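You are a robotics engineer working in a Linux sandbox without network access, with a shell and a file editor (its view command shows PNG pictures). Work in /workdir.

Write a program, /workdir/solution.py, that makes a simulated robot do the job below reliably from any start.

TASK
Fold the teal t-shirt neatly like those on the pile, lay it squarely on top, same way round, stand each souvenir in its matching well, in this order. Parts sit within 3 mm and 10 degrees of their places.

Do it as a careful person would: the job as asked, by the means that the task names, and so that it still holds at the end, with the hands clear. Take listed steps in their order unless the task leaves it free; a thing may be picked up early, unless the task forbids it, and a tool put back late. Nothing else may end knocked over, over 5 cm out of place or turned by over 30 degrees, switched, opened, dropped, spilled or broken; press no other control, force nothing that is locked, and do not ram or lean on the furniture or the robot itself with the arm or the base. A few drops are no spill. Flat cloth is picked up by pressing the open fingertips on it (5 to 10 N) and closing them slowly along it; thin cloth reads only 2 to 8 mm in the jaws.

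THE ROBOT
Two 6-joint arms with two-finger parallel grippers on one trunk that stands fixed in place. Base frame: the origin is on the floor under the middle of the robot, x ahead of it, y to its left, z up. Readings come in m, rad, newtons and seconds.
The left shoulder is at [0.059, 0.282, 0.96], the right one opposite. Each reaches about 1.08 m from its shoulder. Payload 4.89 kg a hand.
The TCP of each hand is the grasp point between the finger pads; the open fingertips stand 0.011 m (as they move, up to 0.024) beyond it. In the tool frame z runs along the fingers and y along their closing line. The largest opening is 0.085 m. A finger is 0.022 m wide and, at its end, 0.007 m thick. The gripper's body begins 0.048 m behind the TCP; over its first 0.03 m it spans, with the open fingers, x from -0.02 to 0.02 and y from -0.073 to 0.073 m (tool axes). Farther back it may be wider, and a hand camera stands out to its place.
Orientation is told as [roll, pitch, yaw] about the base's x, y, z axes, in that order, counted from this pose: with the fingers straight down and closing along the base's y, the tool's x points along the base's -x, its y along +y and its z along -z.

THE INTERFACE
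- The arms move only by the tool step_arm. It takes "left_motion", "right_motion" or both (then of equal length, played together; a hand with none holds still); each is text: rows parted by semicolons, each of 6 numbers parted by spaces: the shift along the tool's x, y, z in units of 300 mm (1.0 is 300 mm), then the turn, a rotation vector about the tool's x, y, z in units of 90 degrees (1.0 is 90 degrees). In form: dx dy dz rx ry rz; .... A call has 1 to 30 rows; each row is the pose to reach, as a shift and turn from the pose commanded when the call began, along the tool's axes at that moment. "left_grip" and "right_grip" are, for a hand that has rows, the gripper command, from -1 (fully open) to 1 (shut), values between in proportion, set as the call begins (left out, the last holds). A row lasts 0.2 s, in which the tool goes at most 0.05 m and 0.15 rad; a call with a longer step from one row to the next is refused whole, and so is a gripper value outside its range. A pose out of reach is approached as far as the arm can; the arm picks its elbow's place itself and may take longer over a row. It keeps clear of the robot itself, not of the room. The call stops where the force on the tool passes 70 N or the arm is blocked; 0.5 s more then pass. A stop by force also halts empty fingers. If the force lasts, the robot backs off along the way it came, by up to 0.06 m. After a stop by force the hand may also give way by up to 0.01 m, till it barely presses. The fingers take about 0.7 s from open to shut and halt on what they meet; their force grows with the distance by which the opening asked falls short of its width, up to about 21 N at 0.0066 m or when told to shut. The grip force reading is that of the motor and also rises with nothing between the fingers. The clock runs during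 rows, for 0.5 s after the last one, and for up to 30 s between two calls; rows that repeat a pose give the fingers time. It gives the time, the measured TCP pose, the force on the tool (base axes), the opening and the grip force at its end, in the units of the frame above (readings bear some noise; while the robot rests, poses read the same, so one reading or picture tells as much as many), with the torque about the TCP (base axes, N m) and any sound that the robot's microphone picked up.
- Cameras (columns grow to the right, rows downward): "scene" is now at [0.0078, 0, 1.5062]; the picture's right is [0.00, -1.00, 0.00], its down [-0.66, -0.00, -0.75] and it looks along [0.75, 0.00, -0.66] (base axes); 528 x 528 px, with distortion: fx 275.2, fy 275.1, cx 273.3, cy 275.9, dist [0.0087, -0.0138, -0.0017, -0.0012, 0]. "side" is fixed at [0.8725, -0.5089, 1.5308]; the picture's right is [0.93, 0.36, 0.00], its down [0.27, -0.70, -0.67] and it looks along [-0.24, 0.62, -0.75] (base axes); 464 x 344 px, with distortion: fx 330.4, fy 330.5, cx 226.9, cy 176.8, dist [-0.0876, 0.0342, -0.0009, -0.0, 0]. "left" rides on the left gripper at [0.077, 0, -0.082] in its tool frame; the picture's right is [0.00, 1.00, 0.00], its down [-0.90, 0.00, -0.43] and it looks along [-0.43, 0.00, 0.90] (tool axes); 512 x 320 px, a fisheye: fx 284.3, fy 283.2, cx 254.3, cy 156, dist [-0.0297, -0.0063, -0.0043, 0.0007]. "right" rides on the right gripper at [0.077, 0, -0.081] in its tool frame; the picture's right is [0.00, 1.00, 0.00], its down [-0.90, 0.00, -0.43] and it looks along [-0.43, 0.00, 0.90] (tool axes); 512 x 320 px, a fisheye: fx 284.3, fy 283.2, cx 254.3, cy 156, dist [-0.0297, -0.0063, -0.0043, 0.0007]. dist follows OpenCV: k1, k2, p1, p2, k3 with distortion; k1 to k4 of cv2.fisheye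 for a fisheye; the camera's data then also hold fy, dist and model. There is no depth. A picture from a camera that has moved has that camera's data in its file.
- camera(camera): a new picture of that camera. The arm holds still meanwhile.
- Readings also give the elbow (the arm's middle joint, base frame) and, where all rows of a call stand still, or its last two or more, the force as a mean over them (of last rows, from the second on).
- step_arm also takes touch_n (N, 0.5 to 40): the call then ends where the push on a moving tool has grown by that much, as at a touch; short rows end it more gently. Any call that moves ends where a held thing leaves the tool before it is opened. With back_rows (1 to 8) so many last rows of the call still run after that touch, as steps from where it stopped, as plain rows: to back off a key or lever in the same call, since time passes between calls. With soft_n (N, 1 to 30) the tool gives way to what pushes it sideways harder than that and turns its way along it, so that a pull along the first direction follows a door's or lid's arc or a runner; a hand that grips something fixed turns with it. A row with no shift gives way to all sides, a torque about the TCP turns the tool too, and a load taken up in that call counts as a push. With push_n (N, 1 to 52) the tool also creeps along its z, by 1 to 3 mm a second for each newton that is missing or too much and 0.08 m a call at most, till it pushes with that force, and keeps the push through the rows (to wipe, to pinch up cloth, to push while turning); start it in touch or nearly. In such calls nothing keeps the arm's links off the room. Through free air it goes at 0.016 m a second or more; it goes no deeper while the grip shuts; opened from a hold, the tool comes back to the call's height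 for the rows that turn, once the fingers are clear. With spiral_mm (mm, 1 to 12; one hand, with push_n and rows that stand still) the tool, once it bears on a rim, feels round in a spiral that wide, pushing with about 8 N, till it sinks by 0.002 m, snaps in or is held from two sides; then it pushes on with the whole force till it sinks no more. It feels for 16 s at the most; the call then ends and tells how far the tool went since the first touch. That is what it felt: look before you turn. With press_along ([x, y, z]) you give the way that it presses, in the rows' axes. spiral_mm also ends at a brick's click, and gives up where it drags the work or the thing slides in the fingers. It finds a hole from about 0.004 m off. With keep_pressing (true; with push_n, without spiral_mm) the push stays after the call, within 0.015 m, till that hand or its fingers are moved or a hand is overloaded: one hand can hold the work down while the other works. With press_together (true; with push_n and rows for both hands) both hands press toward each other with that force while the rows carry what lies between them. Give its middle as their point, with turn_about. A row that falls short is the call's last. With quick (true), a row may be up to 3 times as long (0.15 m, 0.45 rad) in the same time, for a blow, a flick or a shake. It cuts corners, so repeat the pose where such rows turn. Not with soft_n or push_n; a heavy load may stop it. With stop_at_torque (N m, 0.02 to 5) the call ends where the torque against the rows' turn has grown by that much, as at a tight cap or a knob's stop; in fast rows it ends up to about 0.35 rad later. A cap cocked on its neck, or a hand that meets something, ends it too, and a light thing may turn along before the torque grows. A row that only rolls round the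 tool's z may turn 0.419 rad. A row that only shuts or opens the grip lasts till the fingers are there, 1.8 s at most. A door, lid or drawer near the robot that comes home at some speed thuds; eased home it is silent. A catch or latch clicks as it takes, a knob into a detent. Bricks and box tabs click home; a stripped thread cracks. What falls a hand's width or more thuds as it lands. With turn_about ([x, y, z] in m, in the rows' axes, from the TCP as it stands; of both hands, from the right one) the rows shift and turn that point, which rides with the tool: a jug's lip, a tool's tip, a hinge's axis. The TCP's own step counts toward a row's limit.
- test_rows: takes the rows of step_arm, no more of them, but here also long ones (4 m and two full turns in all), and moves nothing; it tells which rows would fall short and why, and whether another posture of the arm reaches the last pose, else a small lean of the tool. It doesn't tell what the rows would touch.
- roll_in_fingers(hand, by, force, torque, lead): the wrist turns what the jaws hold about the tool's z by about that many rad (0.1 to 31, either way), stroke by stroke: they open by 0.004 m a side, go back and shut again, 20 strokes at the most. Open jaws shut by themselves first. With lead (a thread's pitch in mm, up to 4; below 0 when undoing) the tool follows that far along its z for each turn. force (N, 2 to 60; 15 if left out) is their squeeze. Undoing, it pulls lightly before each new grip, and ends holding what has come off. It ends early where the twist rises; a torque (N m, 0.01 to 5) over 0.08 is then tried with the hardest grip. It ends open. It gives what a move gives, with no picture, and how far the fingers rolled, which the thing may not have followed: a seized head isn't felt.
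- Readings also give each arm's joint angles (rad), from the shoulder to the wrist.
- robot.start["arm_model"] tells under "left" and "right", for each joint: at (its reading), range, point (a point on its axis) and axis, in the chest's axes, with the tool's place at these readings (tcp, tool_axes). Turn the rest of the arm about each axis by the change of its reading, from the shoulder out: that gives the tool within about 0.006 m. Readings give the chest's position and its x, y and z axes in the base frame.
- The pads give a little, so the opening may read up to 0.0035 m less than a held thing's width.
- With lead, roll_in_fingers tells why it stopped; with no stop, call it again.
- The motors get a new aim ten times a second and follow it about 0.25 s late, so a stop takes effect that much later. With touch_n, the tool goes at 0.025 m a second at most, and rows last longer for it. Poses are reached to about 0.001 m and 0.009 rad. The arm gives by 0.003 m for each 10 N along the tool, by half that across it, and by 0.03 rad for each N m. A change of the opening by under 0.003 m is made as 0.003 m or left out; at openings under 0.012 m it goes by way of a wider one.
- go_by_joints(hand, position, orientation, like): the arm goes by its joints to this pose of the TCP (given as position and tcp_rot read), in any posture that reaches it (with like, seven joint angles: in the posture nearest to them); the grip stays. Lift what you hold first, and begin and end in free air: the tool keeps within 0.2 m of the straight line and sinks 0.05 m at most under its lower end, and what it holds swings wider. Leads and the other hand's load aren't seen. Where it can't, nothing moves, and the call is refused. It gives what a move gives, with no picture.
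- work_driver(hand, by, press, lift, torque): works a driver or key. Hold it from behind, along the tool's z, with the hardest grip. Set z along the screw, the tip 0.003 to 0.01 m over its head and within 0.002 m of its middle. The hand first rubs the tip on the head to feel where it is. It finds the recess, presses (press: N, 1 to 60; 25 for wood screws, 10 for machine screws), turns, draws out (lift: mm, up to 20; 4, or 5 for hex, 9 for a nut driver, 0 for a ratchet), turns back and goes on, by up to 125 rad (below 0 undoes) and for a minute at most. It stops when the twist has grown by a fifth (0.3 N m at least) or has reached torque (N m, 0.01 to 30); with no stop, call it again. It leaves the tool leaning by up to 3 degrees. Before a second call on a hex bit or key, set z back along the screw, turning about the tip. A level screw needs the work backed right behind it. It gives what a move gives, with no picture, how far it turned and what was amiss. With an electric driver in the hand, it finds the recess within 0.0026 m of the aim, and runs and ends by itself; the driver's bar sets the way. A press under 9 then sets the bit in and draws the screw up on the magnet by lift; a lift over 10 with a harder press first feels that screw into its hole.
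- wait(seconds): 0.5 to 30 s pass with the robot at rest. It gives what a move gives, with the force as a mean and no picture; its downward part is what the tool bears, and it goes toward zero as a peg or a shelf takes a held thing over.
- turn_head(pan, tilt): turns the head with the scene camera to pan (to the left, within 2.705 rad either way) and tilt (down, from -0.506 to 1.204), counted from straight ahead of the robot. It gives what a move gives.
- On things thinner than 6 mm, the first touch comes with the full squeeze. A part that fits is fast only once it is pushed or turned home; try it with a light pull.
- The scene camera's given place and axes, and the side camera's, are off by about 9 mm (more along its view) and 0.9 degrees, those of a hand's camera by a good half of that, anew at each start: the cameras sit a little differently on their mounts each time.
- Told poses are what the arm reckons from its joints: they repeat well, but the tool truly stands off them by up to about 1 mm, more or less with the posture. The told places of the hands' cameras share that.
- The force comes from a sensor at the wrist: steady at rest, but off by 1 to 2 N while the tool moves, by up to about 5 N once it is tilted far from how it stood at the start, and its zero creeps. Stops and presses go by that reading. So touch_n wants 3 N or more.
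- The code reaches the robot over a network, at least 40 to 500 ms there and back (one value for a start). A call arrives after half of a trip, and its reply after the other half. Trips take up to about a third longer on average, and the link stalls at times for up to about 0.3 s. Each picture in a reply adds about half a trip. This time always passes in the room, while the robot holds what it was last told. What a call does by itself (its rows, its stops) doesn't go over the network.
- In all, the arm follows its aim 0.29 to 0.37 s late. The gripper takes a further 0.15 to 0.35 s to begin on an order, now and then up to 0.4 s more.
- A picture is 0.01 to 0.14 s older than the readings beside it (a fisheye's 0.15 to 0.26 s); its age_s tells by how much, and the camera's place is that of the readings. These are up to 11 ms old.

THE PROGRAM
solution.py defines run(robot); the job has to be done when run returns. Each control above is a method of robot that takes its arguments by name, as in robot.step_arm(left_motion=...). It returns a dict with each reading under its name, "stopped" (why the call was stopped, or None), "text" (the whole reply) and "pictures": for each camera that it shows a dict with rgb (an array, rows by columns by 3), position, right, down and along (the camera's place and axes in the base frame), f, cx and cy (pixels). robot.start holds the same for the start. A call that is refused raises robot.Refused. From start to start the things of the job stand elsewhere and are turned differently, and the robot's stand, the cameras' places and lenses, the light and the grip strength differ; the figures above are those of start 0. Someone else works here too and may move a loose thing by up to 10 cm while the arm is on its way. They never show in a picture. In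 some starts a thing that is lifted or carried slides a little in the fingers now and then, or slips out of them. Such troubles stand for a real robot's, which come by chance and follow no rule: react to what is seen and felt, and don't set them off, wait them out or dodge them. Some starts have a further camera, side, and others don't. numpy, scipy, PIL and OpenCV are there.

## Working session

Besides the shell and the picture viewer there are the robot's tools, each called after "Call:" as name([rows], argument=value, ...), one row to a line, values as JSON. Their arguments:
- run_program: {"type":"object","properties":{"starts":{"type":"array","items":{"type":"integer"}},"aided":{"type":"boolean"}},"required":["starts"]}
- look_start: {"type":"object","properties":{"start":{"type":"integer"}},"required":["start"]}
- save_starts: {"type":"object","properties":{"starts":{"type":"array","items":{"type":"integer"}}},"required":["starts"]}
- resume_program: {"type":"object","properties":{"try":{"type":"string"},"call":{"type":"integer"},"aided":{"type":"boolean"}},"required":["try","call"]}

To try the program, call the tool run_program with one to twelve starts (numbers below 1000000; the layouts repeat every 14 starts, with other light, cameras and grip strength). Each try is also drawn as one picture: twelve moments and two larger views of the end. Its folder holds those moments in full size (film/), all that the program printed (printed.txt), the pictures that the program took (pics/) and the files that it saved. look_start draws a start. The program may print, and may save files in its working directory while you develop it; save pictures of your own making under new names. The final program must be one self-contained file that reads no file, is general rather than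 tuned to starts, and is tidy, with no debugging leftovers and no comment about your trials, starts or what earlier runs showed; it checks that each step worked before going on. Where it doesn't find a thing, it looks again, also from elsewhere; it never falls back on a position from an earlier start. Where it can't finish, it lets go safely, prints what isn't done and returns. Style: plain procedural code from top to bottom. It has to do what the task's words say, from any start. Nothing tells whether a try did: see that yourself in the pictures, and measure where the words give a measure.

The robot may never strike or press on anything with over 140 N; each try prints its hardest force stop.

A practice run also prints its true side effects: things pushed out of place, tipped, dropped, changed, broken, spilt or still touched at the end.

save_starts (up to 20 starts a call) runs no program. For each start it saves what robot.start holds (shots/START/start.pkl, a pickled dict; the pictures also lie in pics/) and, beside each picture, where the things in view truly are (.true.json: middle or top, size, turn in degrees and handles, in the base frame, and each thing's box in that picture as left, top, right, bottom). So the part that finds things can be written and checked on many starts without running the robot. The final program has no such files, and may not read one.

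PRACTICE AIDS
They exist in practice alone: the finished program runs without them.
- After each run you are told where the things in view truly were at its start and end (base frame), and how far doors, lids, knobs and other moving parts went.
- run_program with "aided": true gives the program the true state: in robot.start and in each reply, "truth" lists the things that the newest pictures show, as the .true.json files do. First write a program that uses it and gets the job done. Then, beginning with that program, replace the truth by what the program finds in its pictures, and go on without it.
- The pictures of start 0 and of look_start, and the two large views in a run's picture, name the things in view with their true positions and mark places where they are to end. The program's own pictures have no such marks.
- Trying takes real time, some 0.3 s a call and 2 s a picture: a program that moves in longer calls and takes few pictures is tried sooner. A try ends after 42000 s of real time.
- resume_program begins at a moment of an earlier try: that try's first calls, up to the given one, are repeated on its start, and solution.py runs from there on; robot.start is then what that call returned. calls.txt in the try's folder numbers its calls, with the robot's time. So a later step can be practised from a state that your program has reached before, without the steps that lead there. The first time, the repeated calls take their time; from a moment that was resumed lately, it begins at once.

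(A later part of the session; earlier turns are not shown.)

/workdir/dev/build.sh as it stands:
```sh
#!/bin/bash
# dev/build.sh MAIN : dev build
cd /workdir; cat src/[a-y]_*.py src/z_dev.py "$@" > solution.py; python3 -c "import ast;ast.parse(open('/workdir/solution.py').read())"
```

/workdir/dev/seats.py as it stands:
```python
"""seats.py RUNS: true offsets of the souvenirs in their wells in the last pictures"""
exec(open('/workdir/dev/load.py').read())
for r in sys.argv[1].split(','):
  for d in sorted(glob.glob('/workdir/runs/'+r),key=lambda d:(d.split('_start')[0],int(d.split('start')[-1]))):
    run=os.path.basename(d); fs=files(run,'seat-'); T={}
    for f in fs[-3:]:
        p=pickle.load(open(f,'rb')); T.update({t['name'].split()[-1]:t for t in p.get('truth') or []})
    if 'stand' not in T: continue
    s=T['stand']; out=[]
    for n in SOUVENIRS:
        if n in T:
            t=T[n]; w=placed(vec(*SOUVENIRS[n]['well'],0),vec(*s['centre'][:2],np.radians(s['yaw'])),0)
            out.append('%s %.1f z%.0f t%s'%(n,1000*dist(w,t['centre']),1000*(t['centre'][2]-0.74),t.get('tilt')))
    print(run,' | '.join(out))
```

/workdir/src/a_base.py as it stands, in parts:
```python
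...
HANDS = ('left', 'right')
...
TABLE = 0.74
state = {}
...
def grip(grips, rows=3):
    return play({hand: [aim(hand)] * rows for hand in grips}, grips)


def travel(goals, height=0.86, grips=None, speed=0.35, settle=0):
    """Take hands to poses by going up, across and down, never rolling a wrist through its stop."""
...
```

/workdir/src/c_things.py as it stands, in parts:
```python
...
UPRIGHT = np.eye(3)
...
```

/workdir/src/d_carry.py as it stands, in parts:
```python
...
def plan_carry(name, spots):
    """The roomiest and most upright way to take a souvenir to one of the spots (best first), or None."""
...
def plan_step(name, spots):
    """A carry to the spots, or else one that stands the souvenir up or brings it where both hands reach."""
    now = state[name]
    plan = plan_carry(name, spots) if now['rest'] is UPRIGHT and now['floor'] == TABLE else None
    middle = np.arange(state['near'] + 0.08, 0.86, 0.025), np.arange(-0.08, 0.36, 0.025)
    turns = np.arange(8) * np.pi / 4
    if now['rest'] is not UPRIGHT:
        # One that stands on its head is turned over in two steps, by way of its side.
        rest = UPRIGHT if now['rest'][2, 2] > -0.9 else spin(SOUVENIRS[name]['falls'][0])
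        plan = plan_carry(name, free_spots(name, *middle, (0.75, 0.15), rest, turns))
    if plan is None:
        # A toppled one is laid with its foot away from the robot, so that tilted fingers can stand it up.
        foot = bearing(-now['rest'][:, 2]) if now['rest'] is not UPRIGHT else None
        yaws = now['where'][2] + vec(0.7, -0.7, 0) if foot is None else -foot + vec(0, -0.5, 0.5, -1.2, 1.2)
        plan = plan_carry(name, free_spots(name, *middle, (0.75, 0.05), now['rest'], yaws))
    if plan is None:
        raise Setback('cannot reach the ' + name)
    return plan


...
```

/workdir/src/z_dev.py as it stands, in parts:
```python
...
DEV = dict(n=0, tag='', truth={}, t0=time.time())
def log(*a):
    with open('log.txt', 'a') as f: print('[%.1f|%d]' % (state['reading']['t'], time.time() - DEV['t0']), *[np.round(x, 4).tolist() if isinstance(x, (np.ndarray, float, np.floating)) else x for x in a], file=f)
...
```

Call:
run_program(starts=[0,1,3,4,5,7,8,10,11], aided=true)

```text
start 0: the program ran to its end; ended at 260 s after 138 calls; force stops 0; side effects: none; picture: runs/021_start0/film.png
truly, at the start (base frame, m): teal t-shirt middle [0.744, -0.255, 0.766], its own corners (two of the hem, then the upper outer ends) [[0.692, -0.284, 0.746], [0.713, -0.235, 0.742], [0.758, -0.288, 0.741], [0.727, -0.11, 0.747]], the middle of its top edge [0.78, -0.213, 0.742], 20% lying open; souvenir stand middle [0.896, 0.136, 0.747], turned -163.0 degrees; white souvenir pawn middle [0.691, 0.142, 0.762], turned -91.0 degrees; yellow souvenir cube middle [0.836, 0.264, 0.752], turned 6.0 degrees; red souvenir house middle [0.809, 0.013, 0.758], turned -1.0 degrees; purple souvenir tower middle [0.677, 0.294, 0.767], turned 101.0 degrees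; orange souvenir vase middle [0.708, -0.007, 0.763], turned 61.0 degrees
truly, at the end (base frame, m): teal t-shirt middle [0.744, -0.255, 0.766], its own corners (two of the hem, then the upper outer ends) [[0.692, -0.284, 0.746], [0.713, -0.235, 0.742], [0.758, -0.288, 0.741], [0.727, -0.11, 0.747]], the middle of its top edge [0.78, -0.213, 0.742], 20% lying open; souvenir stand middle [0.895, 0.137, 0.747], turned -163.0 degrees; white souvenir pawn middle [0.93, 0.099, 0.77], turned -69.0 degrees; yellow souvenir cube middle [0.885, 0.087, 0.76], turned 17.0 degrees; red souvenir house middle [0.896, 0.137, 0.766], turned 17.0 degrees; purple souvenir tower middle [0.903, 0.186, 0.775], turned 107.0 degrees; orange souvenir vase middle [0.859, 0.173, 0.771], turned -82.0 degrees; folded teal t-shirt middle [0.893, -0.502, 0.771], turned -120.0 degrees
seated ['house', 'cube', 'vase', 'pawn', 'tower'] 260.1

start 1: the program ran to its end; ended at 251 s after 141 calls; force stops 0; side effects: none; picture: runs/021_start1/film.png
truly, at the start (base frame, m): teal t-shirt middle [0.861, -0.228, 0.766], its own corners (two of the hem, then the upper outer ends) [[0.818, -0.27, 0.746], [0.825, -0.217, 0.742], [0.882, -0.255, 0.741], [0.804, -0.094, 0.747]], the middle of its top edge [0.883, -0.177, 0.742], 20% lying open; souvenir stand middle [0.885, 0.235, 0.747], turned -54.0 degrees; white souvenir pawn middle [0.821, 0.095, 0.762], turned 174.0 degrees; yellow souvenir cube middle [0.729, 0.234, 0.752], turned 75.0 degrees; red souvenir house middle [1.028, -0.001, 0.758], turned 112.0 degrees; purple souvenir tower middle [0.764, -0.145, 0.767], turned 67.0 degrees; orange souvenir vase middle [0.749, -0.033, 0.763], turned 11.0 degrees
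truly, at the end (base frame, m): teal t-shirt middle [0.861, -0.228, 0.766], its own corners (two of the hem, then the upper outer ends) [[0.818, -0.27, 0.746], [0.825, -0.217, 0.742], [0.882, -0.255, 0.741], [0.804, -0.094, 0.747]], the middle of its top edge [0.883, -0.177, 0.742], 20% lying open; souvenir stand middle [0.883, 0.235, 0.747], turned -54.0 degrees; white souvenir pawn middle [0.906, 0.28, 0.77], turned -175.0 degrees; yellow souvenir cube middle [0.933, 0.242, 0.76], turned 36.0 degrees; red souvenir house middle [0.882, 0.235, 0.766], turned 126.0 degrees; purple souvenir tower middle [0.834, 0.226, 0.775], turned 127.0 degrees; orange souvenir vase middle [0.86, 0.188, 0.771], turned -168.0 degrees; folded teal t-shirt middle [0.832, -0.612, 0.771], turned -103.0 degrees
seated ['house', 'cube', 'vase', 'pawn', 'tower'] 250.8

start 3: the program ran to its end; ended at 210 s after 131 calls; force stops 0; side effects: none; picture: runs/021_start3/film.png
truly, at the start (base frame, m): teal t-shirt middle [0.753, -0.377, 0.766], its own corners (two of the hem, then the upper outer ends) [[0.693, -0.38, 0.746], [0.734, -0.345, 0.742], [0.75, -0.412, 0.741], [0.801, -0.239, 0.747]], the middle of its top edge [0.804, -0.355, 0.742], 20% lying open; souvenir stand middle [0.933, 0.16, 0.747], turned -130.0 degrees; white souvenir pawn middle [0.686, 0.164, 0.762], turned -30.0 degrees; yellow souvenir cube middle [0.819, -0.02, 0.752], turned 137.0 degrees; red souvenir house middle [0.707, 0.067, 0.758], turned -5.0 degrees; purple souvenir tower middle [0.745, 0.243, 0.767], turned 96.0 degrees; orange souvenir vase middle [0.723, -0.155, 0.763], turned -95.0 degrees
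truly, at the end (base frame, m): teal t-shirt middle [0.753, -0.377, 0.766], its own corners (two of the hem, then the upper outer ends) [[0.693, -0.38, 0.746], [0.734, -0.345, 0.742], [0.75, -0.412, 0.741], [0.801, -0.239, 0.747]], the middle of its top edge [0.804, -0.355, 0.742], 20% lying open; souvenir stand middle [0.934, 0.158, 0.747], turned -131.0 degrees; white souvenir pawn middle [0.982, 0.144, 0.77], turned 21.0 degrees; yellow souvenir cube middle [0.952, 0.11, 0.76], turned 140.0 degrees; red souvenir house middle [0.934, 0.157, 0.766], turned 49.0 degrees; purple souvenir tower middle [0.914, 0.204, 0.775], turned 50.0 degrees; orange souvenir vase middle [0.885, 0.169, 0.771], turned -61.0 degrees; folded teal t-shirt middle [0.781, -0.614, 0.771], turned -82.0 degrees; folded teal t-shirt middle [0.795, -0.614, 0.75], turned -84.0 degrees
seated ['house', 'cube', 'vase', 'pawn', 'tower'] 210.2

start 4: the program ran to its end; ended at 203 s after 156 calls; force stops 0; side effects: none; picture: runs/021_start4/film.png
truly, at the start (base frame, m): teal t-shirt middle [0.742, -0.218, 0.766], its own corners (two of the hem, then the upper outer ends) [[0.685, -0.236, 0.746], [0.716, -0.192, 0.742], [0.748, -0.253, 0.741], [0.755, -0.073, 0.747]], the middle of its top edge [0.786, -0.184, 0.742], 20% lying open; souvenir stand middle [0.774, 0.062, 0.747], turned 11.0 degrees; white souvenir pawn middle [0.856, 0.294, 0.762], turned 96.0 degrees; yellow souvenir cube middle [0.687, 0.196, 0.752], turned -104.0 degrees; red souvenir house middle [0.925, 0.181, 0.758], turned -4.0 degrees; purple souvenir tower middle [0.923, -0.034, 0.767], turned -161.0 degrees; orange souvenir vase middle [0.614, 0.033, 0.763], turned 38.0 degrees
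truly, at the end (base frame, m): teal t-shirt middle [0.742, -0.218, 0.766], its own corners (two of the hem, then the upper outer ends) [[0.685, -0.236, 0.746], [0.716, -0.192, 0.742], [0.748, -0.253, 0.741], [0.755, -0.073, 0.747]], the middle of its top edge [0.786, -0.184, 0.742], 20% lying open; souvenir stand middle [0.773, 0.063, 0.747], turned 11.0 degrees; white souvenir pawn middle [0.743, 0.103, 0.77], turned 102.0 degrees; yellow souvenir cube middle [0.789, 0.111, 0.76], turned -79.0 degrees; red souvenir house middle [0.773, 0.063, 0.766], turned 11.0 degrees; purple souvenir tower middle [0.76, 0.014, 0.775], turned -169.0 degrees; orange souvenir vase middle [0.804, 0.022, 0.771], turned 145.0 degrees; folded teal t-shirt middle [0.859, -0.572, 0.771], turned -82.0 degrees
seated ['house', 'cube', 'vase', 'pawn', 'tower'] 203.1

start 5: the program ran to its end; ended at 155 s after 109 calls; force stops 0; side effects: none; picture: runs/021_start5/film.png
truly, at the start (base frame, m): teal t-shirt middle [0.836, -0.254, 0.766], its own corners (two of the hem, then the upper outer ends) [[0.779, -0.273, 0.746], [0.809, -0.228, 0.742], [0.843, -0.288, 0.741], [0.846, -0.109, 0.747]], the middle of its top edge [0.879, -0.219, 0.742], 21% lying open; souvenir stand middle [0.927, 0.188, 0.747], turned -145.0 degrees; white souvenir pawn middle [0.689, 0.013, 0.762], turned -130.0 degrees; yellow souvenir cube middle [0.709, 0.223, 0.752], turned 115.0 degrees; red souvenir house middle [0.786, 0.151, 0.758], turned -64.0 degrees; purple souvenir tower middle [0.72, 0.13, 0.767], turned -17.0 degrees; orange souvenir vase middle [0.65, 0.092, 0.763], turned 89.0 degrees
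truly, at the end (base frame, m): teal t-shirt middle [0.836, -0.254, 0.766], its own corners (two of the hem, then the upper outer ends) [[0.779, -0.273, 0.746], [0.809, -0.228, 0.742], [0.843, -0.288, 0.741], [0.846, -0.109, 0.747]], the middle of its top edge [0.879, -0.219, 0.742], 21% lying open; souvenir stand middle [0.927, 0.189, 0.747], turned -145.0 degrees; white souvenir pawn middle [0.971, 0.166, 0.77], turned -89.0 degrees; yellow souvenir cube middle [0.934, 0.138, 0.76], turned 125.0 degrees; red souvenir house middle [0.928, 0.189, 0.766], turned -145.0 degrees; purple souvenir tower middle [0.919, 0.239, 0.775], turned 35.0 degrees; orange souvenir vase middle [0.882, 0.212, 0.771], turned -102.0 degrees
seated ['house', 'cube', 'vase', 'pawn', 'tower'] 154.7

start 7: the program ran to its end; ended at 153 s after 113 calls; force stops 0; side effects: none; picture: runs/021_start7/film.png
truly, at the start (base frame, m): teal t-shirt middle [0.835, -0.301, 0.766], its own corners (two of the hem, then the upper outer ends) [[0.785, -0.334, 0.746], [0.802, -0.283, 0.742], [0.851, -0.332, 0.741], [0.805, -0.158, 0.747]], the middle of its top edge [0.867, -0.255, 0.742], 20% lying open; souvenir stand middle [0.894, 0.064, 0.747], turned 99.0 degrees; white souvenir pawn middle [0.864, -0.193, 0.762], turned -167.0 degrees; yellow souvenir cube middle [0.727, 0.041, 0.752], turned 64.0 degrees; red souvenir house middle [0.684, 0.149, 0.758], turned -83.0 degrees; purple souvenir tower middle [0.738, 0.204, 0.767], turned 44.0 degrees; orange souvenir vase middle [0.753, -0.107, 0.763], turned -84.0 degrees
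truly, at the end (base frame, m): teal t-shirt middle [0.835, -0.301, 0.766], its own corners (two of the hem, then the upper outer ends) [[0.785, -0.334, 0.746], [0.802, -0.283, 0.742], [0.851, -0.332, 0.741], [0.805, -0.158, 0.747]], the middle of its top edge [0.867, -0.255, 0.742], 20% lying open; souvenir stand middle [0.89, 0.065, 0.747], turned 97.0 degrees; white souvenir pawn middle [0.847, 0.038, 0.77], turned -102.0 degrees; yellow souvenir cube middle [0.841, 0.083, 0.76], turned 98.0 degrees; red souvenir house middle [0.89, 0.066, 0.766], turned -82.0 degrees; purple souvenir tower middle [0.937, 0.048, 0.775], turned 99.0 degrees; orange souvenir vase middle [0.932, 0.094, 0.771], turned 168.0 degrees
seated ['house', 'cube', 'vase', 'pawn', 'tower'] 152.6

start 8: the program ran to its end; ended at 180 s after 132 calls; force stops 0; side effects: none; picture: runs/021_start8/film.png
truly, at the start (base frame, m): teal t-shirt middle [0.85, -0.216, 0.766], its own corners (two of the hem, then the upper outer ends) [[0.805, -0.255, 0.746], [0.815, -0.202, 0.742], [0.87, -0.245, 0.741], [0.803, -0.078, 0.747]], the middle of its top edge [0.876, -0.167, 0.742], 20% lying open; souvenir stand middle [0.823, 0.086, 0.747], turned -4.0 degrees; white souvenir pawn middle [0.82, 0.266, 0.762], turned 59.0 degrees; yellow souvenir cube middle [0.883, 0.304, 0.752], turned 54.0 degrees; red souvenir house middle [0.711, 0.308, 0.758], turned -83.0 degrees; purple souvenir tower middle [0.64, 0.168, 0.767], turned 102.0 degrees; orange souvenir vase middle [0.636, 0.23, 0.763], turned 82.0 degrees; folded teal t-shirt middle [0.745, -0.529, 0.771], turned -77.0 degrees; folded teal t-shirt middle [0.758, -0.528, 0.75], turned -80.0 degrees
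truly, at the end (base frame, m): teal t-shirt middle [0.85, -0.216, 0.766], its own corners (two of the hem, then the upper outer ends) [[0.805, -0.255, 0.746], [0.815, -0.202, 0.742], [0.87, -0.245, 0.741], [0.803, -0.078, 0.747]], the middle of its top edge [0.876, -0.167, 0.742], 20% lying open; souvenir stand middle [0.823, 0.086, 0.747], turned -4.0 degrees; white souvenir pawn middle [0.806, 0.133, 0.77], turned 47.0 degrees; yellow souvenir cube middle [0.85, 0.129, 0.76], turned 87.0 degrees; red souvenir house middle [0.823, 0.087, 0.766], turned -4.0 degrees; purple souvenir tower middle [0.798, 0.044, 0.775], turned 86.0 degrees; orange souvenir vase middle [0.844, 0.039, 0.771], turned 84.0 degrees; folded teal t-shirt middle [0.745, -0.529, 0.771], turned -77.0 degrees; folded teal t-shirt middle [0.758, -0.528, 0.75], turned -80.0 degrees
seated ['house', 'cube', 'vase', 'pawn', 'tower'] 179.6

start 10: the program ran to its end; ended at 112 s after 87 calls; force stops 0; side effects: none; picture: runs/021_start10/film.png
truly, at the start (base frame, m): teal t-shirt middle [0.825, -0.372, 0.766], its own corners (two of the hem, then the upper outer ends) [[0.767, -0.389, 0.746], [0.799, -0.345, 0.742], [0.83, -0.407, 0.741], [0.841, -0.227, 0.747]], the middle of its top edge [0.869, -0.339, 0.742], 20% lying open; souvenir stand middle [0.869, 0.124, 0.747], turned 100.0 degrees; white souvenir pawn middle [0.857, -0.002, 0.762], turned -74.0 degrees; yellow souvenir cube middle [0.611, -0.056, 0.752], turned 96.0 degrees; red souvenir house middle [0.747, 0.219, 0.758], turned 76.0 degrees; purple souvenir tower middle [0.666, 0.046, 0.767], turned 58.0 degrees; orange souvenir vase middle [0.637, 0.136, 0.763], turned 144.0 degrees
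truly, at the end (base frame, m): teal t-shirt middle [0.825, -0.372, 0.766], its own corners (two of the hem, then the upper outer ends) [[0.767, -0.389, 0.746], [0.799, -0.345, 0.742], [0.83, -0.407, 0.741], [0.841, -0.227, 0.747]], the middle of its top edge [0.869, -0.339, 0.742], 20% lying open; souvenir stand middle [0.869, 0.125, 0.747], turned 100.0 degrees; white souvenir pawn middle [0.829, 0.095, 0.77], turned -65.0 degrees; yellow souvenir cube middle [0.82, 0.141, 0.76], turned 100.0 degrees; red souvenir house middle [0.869, 0.125, 0.766], turned 100.0 degrees; purple souvenir tower middle [0.916, 0.111, 0.775], turned 99.0 degrees; orange souvenir vase middle [0.909, 0.156, 0.771], turned 157.0 degrees
seated ['house', 'cube', 'vase', 'pawn', 'tower'] 111.6

start 11: the program ran to its end; ended at 301 s after 176 calls; force stops 0; side effects: none; picture: runs/021_start11/film.png
truly, at the start (base frame, m): teal t-shirt middle [0.748, -0.418, 0.766], its own corners (two of the hem, then the upper outer ends) [[0.689, -0.425, 0.746], [0.727, -0.387, 0.742], [0.749, -0.453, 0.741], [0.787, -0.277, 0.747]], the middle of its top edge [0.798, -0.392, 0.742], 21% lying open; souvenir stand middle [0.858, -0.077, 0.747], turned 115.0 degrees; white souvenir pawn middle [0.664, 0.009, 0.762], turned -45.0 degrees; yellow souvenir cube middle [1.024, 0.005, 0.752], turned -155.0 degrees; red souvenir house middle [0.732, -0.113, 0.758], turned -95.0 degrees; purple souvenir tower middle [0.612, -0.113, 0.767], turned -46.0 degrees; orange souvenir vase middle [0.806, 0.099, 0.763], turned 23.0 degrees; folded teal t-shirt middle [0.812, -0.707, 0.771], turned -77.0 degrees
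truly, at the end (base frame, m): teal t-shirt middle [0.748, -0.418, 0.766], its own corners (two of the hem, then the upper outer ends) [[0.689, -0.425, 0.746], [0.727, -0.387, 0.742], [0.749, -0.453, 0.741], [0.787, -0.277, 0.747]], the middle of its top edge [0.798, -0.392, 0.742], 21% lying open; souvenir stand middle [0.85, -0.079, 0.747], turned 113.0 degrees; white souvenir pawn middle [0.817, -0.116, 0.77], turned -46.0 degrees; yellow souvenir cube middle [0.799, -0.075, 0.76], turned -157.0 degrees; red souvenir house middle [0.849, -0.078, 0.766], turned -67.0 degrees; purple souvenir tower middle [0.9, -0.082, 0.775], turned 24.0 degrees; orange souvenir vase middle [0.882, -0.039, 0.771], turned 29.0 degrees
seated ['house', 'cube', 'vase', 'pawn', 'tower'] 301.4
```

```bash
cd /workdir && python3 dev/seats.py '021_*'; grep -h 'drift' runs/021_*/log.txt | cut -d' ' -f2- | head -30; grep -h 'insert\|spiral \|tap ' runs/021_*/log.txt | grep -v '!!' | cut -d' ' -f2-5 | sort | tr '\n' ';'; grep -h 'seated?' runs/021_*/log.txt | sed 's/np.float64//g' | awk '{print $3,$4,$5}' | sort | tr '\n' ';'
```

```text
021_start0 house 1.0 z26 t0 | cube 0.6 z20 t0 | vase 0.4 z31 t0 | pawn 2.1 z30 t0 | tower 0.3 z35 t0
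021_start1 house 1.0 z26 t0 | cube 0.0 z20 t0 | vase 1.8 z31 t0 | pawn 1.3 z30 t0 | tower 0.4 z35 t0
021_start3 house 1.0 z26 t0 | cube 0.9 z20 t0 | vase 0.4 z31 t0 | pawn 1.1 z30 t0 | tower 0.7 z35 t0
021_start4 house 0.0 z26 t0 | cube 1.3 z20 t0 | vase 1.9 z31 t0 | pawn 0.4 z30 t0 | tower 1.1 z35 t0
021_start5 house 1.0 z26 t0 | cube 1.2 z20 t0 | vase 0.1 z31 t0 | pawn 1.3 z30 t0 | tower 1.0 z35 t0
021_start7 house 1.0 z26 t0 | cube 1.8 z20 t0 | vase 0.6 z31 t0 | pawn 1.4 z30 t0 | tower 0.9 z35 t0
021_start8 house 1.0 z26 t0 | cube 0.3 z20 t0 | vase 1.0 z31 t0 | pawn 1.8 z30 t0 | tower 1.0 z35 t0
021_start10 house 0.0 z26 t0 | cube 1.0 z20 t0 | vase 0.2 z31 t0 | pawn 0.9 z30 t0 | tower 0.8 z35 t0
021_start11 house 1.4 z26 t0 | cube 0.8 z20 t0 | vase 0.8 z31 t0 | pawn 0.6 z30 t0 | tower 0.6 z35 t0
drift left [0.1748, 1.3568, -0.688] 0.0041
drift left [1.6341, -0.6321, 0.9] 0.0015
drift left [-1.8094, 0.5741, 0.2591] 0.0067
drift left [-1.5516, 1.7455, 0.0424] 0.0045
drift right [-0.1091, 2.4793, -6.4] 0.0189
drift right [0.5152, 1.8811, -6.8] 0.0171
drift right [1.4386, -1.5256, -7.7] 0.0235
drift left [1.1761, 1.2948, -3.8177] 0.0079
drift left [-0.4, 0.0, 1.5] 0.0047
drift right [-0.7188, 2.2549, 0.2185] 0.005
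drift right [-0.2568, -1.6512, -0.6114] 0.0041
drift left [0.7, 0.6, -1.2] 0.005
drift right [-1.8393, 0.9402, -1.0568] 0.0056
drift left [-1.1013, -0.7799, -1.295] 0.0083
drift left [-0.4537, 1.1829, -1.3576] 0.0029
insert cube above -0.0001;insert cube above 0.0001;insert cube above 0.0002;insert cube above 0.0003;insert cube above 0.0058;insert cube above 0.0058;insert cube above 0.0059;insert cube above 0.0059;insert cube above 0.0061;insert cube above 0.0061;insert cube above 0.0061;insert cube above 0.0064;insert cube above 0.0111;insert house above -0.0001;insert house above 0.0002;insert house above 0.0004;insert house above 0.0007;insert house above 0.006;insert house above 0.006;insert house above 0.0061;insert house above 0.0063;insert house above 0.0064;insert pawn above -0.0;insert pawn above -0.0001;insert pawn above 0.0;insert pawn above 0.0;insert pawn above 0.0001;insert pawn above 0.0003;insert pawn above 0.0004;insert pawn above 0.0058;insert pawn above 0.0064;insert tower above -0.0001;insert tower above -0.0002;insert tower above -0.0003;insert tower above 0.0001;insert tower above 0.0001;insert tower above 0.0008;insert tower above 0.001;insert tower above 0.0054;insert tower above 0.0061;insert vase above -0.0007;insert vase above 0.0001;insert vase above 0.0001;insert vase above 0.0001;insert vase above 0.0002;insert vase above 0.0002;insert vase above 0.0004;insert vase above 0.0004;insert vase above 0.0005;spiral cube above -0.0002;spiral cube above 0.0001;spiral cube above 0.0002;spiral cube above 0.0003;spiral cube above 0.0006;spiral cube above 0.0052;spiral cube above 0.0054;spiral cube above 0.0057;spiral cube above 0.0058;spiral house above -0.0001;spiral house above 0.0;spiral house above 0.0002;spiral house above 0.0004;spiral house above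 0.0004;spiral tower above -0.0007;spiral tower above 0.0001;tap 0.0 0.0;tap 0.0 0.0058;tap 1.0472 -0.0003;tap 3.1416 0.0055;cube [((0.3), 1.0)];cube [((0.33), 0.7)];cube [((0.33), 0.9)];cube [((0.34), 0.6)];cube [((0.34), 2.9)];cube [((0.35), 1.9)];cube [((0.41), 0.8)];cube [((0.42), 1.3)];cube [((0.48), 1.6)];cube [((0.54), 5.1)];house [((0.24), 2.6)];house [((0.26), 1.1)];house [((0.34), 2.1)];house [((0.4), 3.1)];house [((0.42), 0.4)];house [((0.42), 1.5)];house [((0.43), 0.4)];house [((0.45), 0.3)];house [((0.47), 0.6)];pawn [((0.28), 1.8),;pawn [((0.35), 1.8),;pawn [((0.36), 5.9),;pawn [((0.4), 1.3),;pawn [((0.46), 1.7),;pawn [((0.51), 1.4),;pawn [((0.6), 3.6),;pawn [((0.63), 1.9),;pawn [((0.63), 3.8),;pawn [((1.0), 1.8),;tower [((0.3), 1.8)];tower [((0.33), 2.0)];tower [((0.35), 1.1)];tower [((0.37), 1.8)];tower [((0.39), 1.8)];tower [((0.41), 0.8)];tower [((0.44), 0.3)];tower [((0.46), 1.1)];tower [((0.56), 0.4)];vase [((0.43), 1.4)];vase [((0.51), 1.3)];vase [((0.56), 0.6)];vase [((0.56), 0.9)];vase [((0.64), 1.1)];vase [((0.77), 0.4)];vase [((0.85), 0.5)];vase [((0.86), 1.0)];vase [((1.2), 1.0)];
```

```bash
cd /workdir; grep -v '!!' runs/021_start11/log.txt | cut -c1-170 | awk '/seat-cube/,/seat-vase/' | grep -v 'stand wells' | head -50; grep -l 'spiral cube above 0.005' runs/021_*/log.txt;  grep -l '0.0111' runs/021_*/log.txt
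```

```text
[53.6|93] == seat-cube
[53.6|93] plan cube right 0.7036 tilt [41, 41] [0.8061, -0.075, 6.7182] True
[56.0|97]   see cube [1.0194, 0.0015, 0.4237] err [-4.6, -3.5] -0.7 tilt 0 misfit 0.57 
[61.6|104] took cube 0.0248 [-0.9, 0.6, 1.6]
[64.4|110]   see stand [0.8558, -0.0778, 2.0029] err [-1.2, -0.8] -0.2 tilt 0
[68.3|116] insert cube above 0.0059 [-0.5, 0.5, 2.6]
[68.3|117]   true cube [0.0044, 0.0024, 0.766] -155.0 115.0 tilt 0 in tool [0.0039, 0.0002, 0.0302]
[85.9|153] spiral cube above 0.0057 [0.0, 0.0002, 0.0057] [-3.1, 2.6, 8.6]
[85.9|154]   true cube [0.0064, 0.0034, 0.766] -155.0 115.0 tilt 1 in tool [0.004, 0.0012, 0.03]
[90.1|162]    off right 0.0069 0.0189 [-0.8, 0.4, 1.0]
[90.1|162] drift right [-0.1091, 2.4793, -6.4] 0.0189
[96.7|173]   see cube [1.0214, 0.0021, 0.435] err [-3.6, -2.9] -0.1 tilt 0 misfit 0.53 
[96.7|173] plan cube right 0.7055 tilt [41, 41] [0.8054, -0.0749, 6.7153] True
[98.9|179]   see cube [1.021, 0.0022, 0.4367] err [-4.0, -2.8] 0.0 tilt 0 misfit 0.53 
[104.8|186] took cube 0.0248 [-0.9, 0.0, 1.6]
[107.6|192]   see stand [0.8538, -0.078, 1.9957] err [-1.2, -1.0] -0.7 tilt 0
[111.5|199] insert cube above 0.0059 [-0.6, 0.5, 2.0]
[111.5|200]   true cube [0.0044, 0.0024, 0.766] -155.0 115.0 tilt 1 in tool [0.0045, 0.0007, 0.0297]
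[129.1|235] spiral cube above 0.0058 [0.0008, -0.0, 0.0058] [-5.9, 2.8, 10.6]
[129.1|237]   true cube [0.0054, 0.0015, 0.766] -156.0 114.0 tilt 1 in tool [0.0048, 0.0008, 0.0294]
[130.5|239]    off right 0.0053 0.0176 [-0.8, 0.1, 0.7]
[133.3|244]    off right 0.0071 0.0171 [-1.0, 0.4, 1.4]
[133.3|244] drift right [0.5152, 1.8811, -6.8] 0.0171
[139.9|255]   see cube [1.0216, 0.0029, 0.4452] err [-4.4, -3.1] -0.5 tilt 0 misfit 0.49 
[139.9|255] plan cube right 0.7054 tilt [41, 41] [0.8034, -0.0748, 6.7081] True
[142.1|260]   see cube [1.0216, 0.0027, 0.4496] err [-4.4, -3.3] -0.2 tilt 0 misfit 0.48 
[147.9|273] took cube 0.0253 [-0.9, 0.5, 1.7]
[150.7|280]   see stand [0.8524, -0.0787, 1.9921] err [-1.6, -0.7] -0.9 tilt 0
[154.5|289] insert cube above 0.0058 [-0.5, 0.4, 2.2]
[154.5|291]   true cube [0.0034, 0.0034, 0.767] -156.0 115.0 tilt 0 in tool [0.0037, 0.0005, 0.0289]
[172.2|335] spiral cube above 0.0054 [-0.0006, 0.0005, 0.0054] [-0.1, -2.0, 9.9]
[172.2|337]   true cube [0.0064, 0.0035, 0.766] -154.0 114.0 tilt 1 in tool [0.0038, 0.0009, 0.0299]
[176.4|345]    off right 0.008 0.0235 [-0.6, 0.0, 1.0]
[176.4|345] drift right [1.4386, -1.5256, -7.7] 0.0235
[183.0|356]   see cube [1.0226, 0.0031, 0.4487] err [-4.4, -2.9] -0.3 tilt 0 misfit 0.61 
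[183.0|356] plan cube right 0.7055 tilt [41, 41] [0.802, -0.0753, 6.7045] True
[185.2|359]   see cube [1.0229, 0.0029, 0.4564] err [-4.1, -3.1] 0.2 tilt 0 misfit 0.55 
[190.8|366] took cube 0.0248 [-0.9, 0.7, 1.3]
[193.7|373]   see stand [0.8493, -0.0794, 1.9812] err [-1.7, -1.4] -0.5 tilt 0
[197.6|382] insert cube above 0.0061 [-0.1, 0.6, 2.6]
[197.6|383]   true cube [0.0024, 0.0015, 0.766] -156.0 114.0 tilt 0 in tool [0.0056, 0.0007, 0.0289]
[207.5|405] spiral cube above 0.0002 [-0.0038, -0.0028, 0.0002] [-0.5, 0.7, 2.4]
[207.5|406]   true cube [0.0004, -0.0005, 0.761] -156.0 114.0 tilt 0 in tool [0.0042, 0.0001, 0.0289]
[210.9|413] seated? cube [(np.float64(0.54), 5.1)]
[213.3|417]   see stand [0.849, -0.0802, 1.9782] err [-1.0, -1.2] -0.7 tilt 0
[213.3|418] seated? cube [(np.float64(0.34), 0.6)]
[213.3|418] == seat-vase
runs/021_start1/log.txt
runs/021_start11/log.txt
runs/021_start1/log.txt
```

```bash
cd /workdir && grep -v '!!' runs/021_start1/log.txt | cut -c1-170 | awk '/seat-cube/,/seat-vase/' | grep -v 'stand wells' | head -50; grep -v '!!' runs/021_start1/log.txt | cut -c1-170 | awk '/seat-vase/,0' | grep -v 'stand wells' | grep 'plan\|insert\|tap\|seated\|true' | cut -c1-140
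```

```text
[90.7|150] == seat-cube
[90.7|150] plan cube left 1.2296 tilt [0, 0] [0.9345, 0.2418, 5.3456] True
[94.7|156]   see cube [0.7282, 0.2332, -0.2247] err [-0.8, -0.8] 2.1 tilt 0 misfit 0.68 
[101.4|163] took cube 0.0252 [0.4, -0.5, -0.2]
[104.4|170]   see stand [0.884, 0.2358, 5.3525] err [-1.0, -1.2] -0.3 tilt 0
[109.2|177] insert cube above 0.0111 [-0.1, -0.7, 0.6]
[109.2|179]   true cube [-0.0019, -0.0009, 0.767] 36.0 -53.0 tilt 0 in tool [-0.0004, -0.0004, 0.0281]
[115.5|189] spiral cube above 0.0052 [-0.0007, -0.003, 0.0052] [-0.1, 0.6, 1.1]
[115.5|191]   true cube [0.001, -0.0, 0.761] 36.0 -54.0 tilt 0 in tool [0.0002, -0.0005, 0.0282]
[127.8|211]   see cube [0.7287, 0.2332, -0.1874] err [-0.3, -0.8] 2.3 tilt 0 misfit 0.70 
[127.8|211] plan cube left 1.2333 tilt [0, 0] [0.9339, 0.2435, 5.3525] True
[130.2|215]   see cube [0.7287, 0.2333, -0.1839] err [-0.3, -0.7] 2.5 tilt 0 misfit 0.75 
[136.6|222] took cube 0.0252 [0.0, -0.5, 0.3]
[139.6|230]   see stand [0.8819, 0.2326, 5.3378] err [-0.1, -1.4] -0.2 tilt 0
[144.3|239] insert cube above 0.0061 [0.0, 0.3, 0.8]
[144.3|242]   true cube [-0.0, -0.001, 0.766] 36.0 -54.0 tilt 0 in tool [-0.0, -0.0003, 0.0241]
[149.8|253] spiral cube above 0.0001 [0.001, 0.0017, 0.0001] [0.5, -0.5, 0.7]
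[149.8|255]   true cube [-0.0, -0.0, 0.76] 36.0 -54.0 tilt 0 in tool [0.0004, -0.0005, 0.0241]
[154.0|261] seated? cube [(np.float64(0.48), 1.6)]
[154.0|261] == seat-vase
[158.4|267] plan vase left 0.7881 tilt [26, 56] [0.74, 0.145, 0.0] False
[180.1|298] plan vase left 1.3125 tilt [0, 0] [0.8596, 0.1873, 6.385] True
[198.9|324] insert vase above 0.0004 [0.2, -0.5, 0.9]
[198.9|326]   true vase [-0.0008, -0.0016, 0.771] -168.0 -54.0 tilt 0 in tool [0.0004, -0.0001, 0.0133]
[203.1|332] seated? vase [(np.float64(0.56), 0.6)]
[203.1|332] plan pawn left 1.2972 tilt [0, 0] [0.9054, 0.2769, 6.3919] True
[220.3|360] insert pawn above -0.0001 [0.0, -0.2, 0.4]
[220.3|362]   true pawn [-0.0003, 0.0012, 0.77] -176.0 -54.0 tilt 0 in tool [0.0007, 0.0001, 0.0261]
[224.5|368] seated? pawn [(np.float64(0.28), 1.8), (np.float64(0.28), 1.8), (np.float64(0.28), 1.8), (np.float64(0.26), 1.8), (np.float64(0.
[224.5|368] plan tower left 0.3972 tilt [0, 0] [0.834, 0.2248, 6.9152] True
[243.6|427] insert tower above -0.0002 [0.2, -0.5, 0.9]
[243.6|428]   true tower [-0.0002, -0.0003, 0.775] 127.0 -54.0 tilt 0 in tool [-0.0003, -0.0002, 0.0191]
[247.7|439] seated? tower [(np.float64(0.44), 0.3)]
```

```bash
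cd /workdir && python3 - <<'E'
def sub(f,a,b):
    s=open(f).read(); assert s.count(a)==1,(f,a,s.count(a)); open(f,'w').write(s.replace(a,b))
sub('src/d_carry.py',"""    now = state[name]
    plan = plan_carry(name, spots) if now['rest'] is UPRIGHT and now['floor'] == TABLE else None
""","""    now = state[name]
    # Far away it is seen at too flat an angle for a grasp that is true enough for its well.
    direct = now['rest'] is UPRIGHT and now['floor'] == TABLE and (now['where'][0] < 0.96 or not any('well' in spot for spot in spots))
    plan = plan_carry(name, spots) if direct else None
""")
E
cat > dev/main_full.py <<'E'
LP = [0.5346, 0.6668, 0.5821, 0.556, 0.683, 0.5193, 0.5957, 0.5092, 0.6646, 0.629, 0.5397, 0.6048]
_run, _lies_squarely, _is_neat, _views = run, lies_squarely, is_neat, views
def once(key):
    if DEV.get('fault') == key: DEV['fault'] = None; log('FAULT', key); return True
    return False
def lies_squarely(*a): return _lies_squarely(*a) and not once('square')
def is_neat(*a): return _is_neat(*a) and not once('neat')
def views(t):
    if t == 'hang' and once('left'): grip({'left': 0.03}); grip({'left': 0.0})
    if t == 'hang' and once('both'): grip({h: 0.03 for h in HANDS}); grip({h: 0.0 for h in HANDS})
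    _views(t)
def run(robot):
    k = int(np.argmin(np.abs(np.array(LP) - robot.start['left_position'][0])))
    DEV['fault'] = {0: 'square', 5: 'square', 9: 'square', 2: 'neat', 7: 'neat', 4: 'left', 10: 'both'}.get(k)
    try: _run(robot); print('t', state['reading']['t'], state['seated'])
    except Exception as e:
        log(traceback.format_exc()); print('CRASH', DEV['tag'], repr(e))
E
dev/build.sh dev/main_full.py; mkdir -p old/src022 && cp src/* old/src022/
```

```text
(no output)
```

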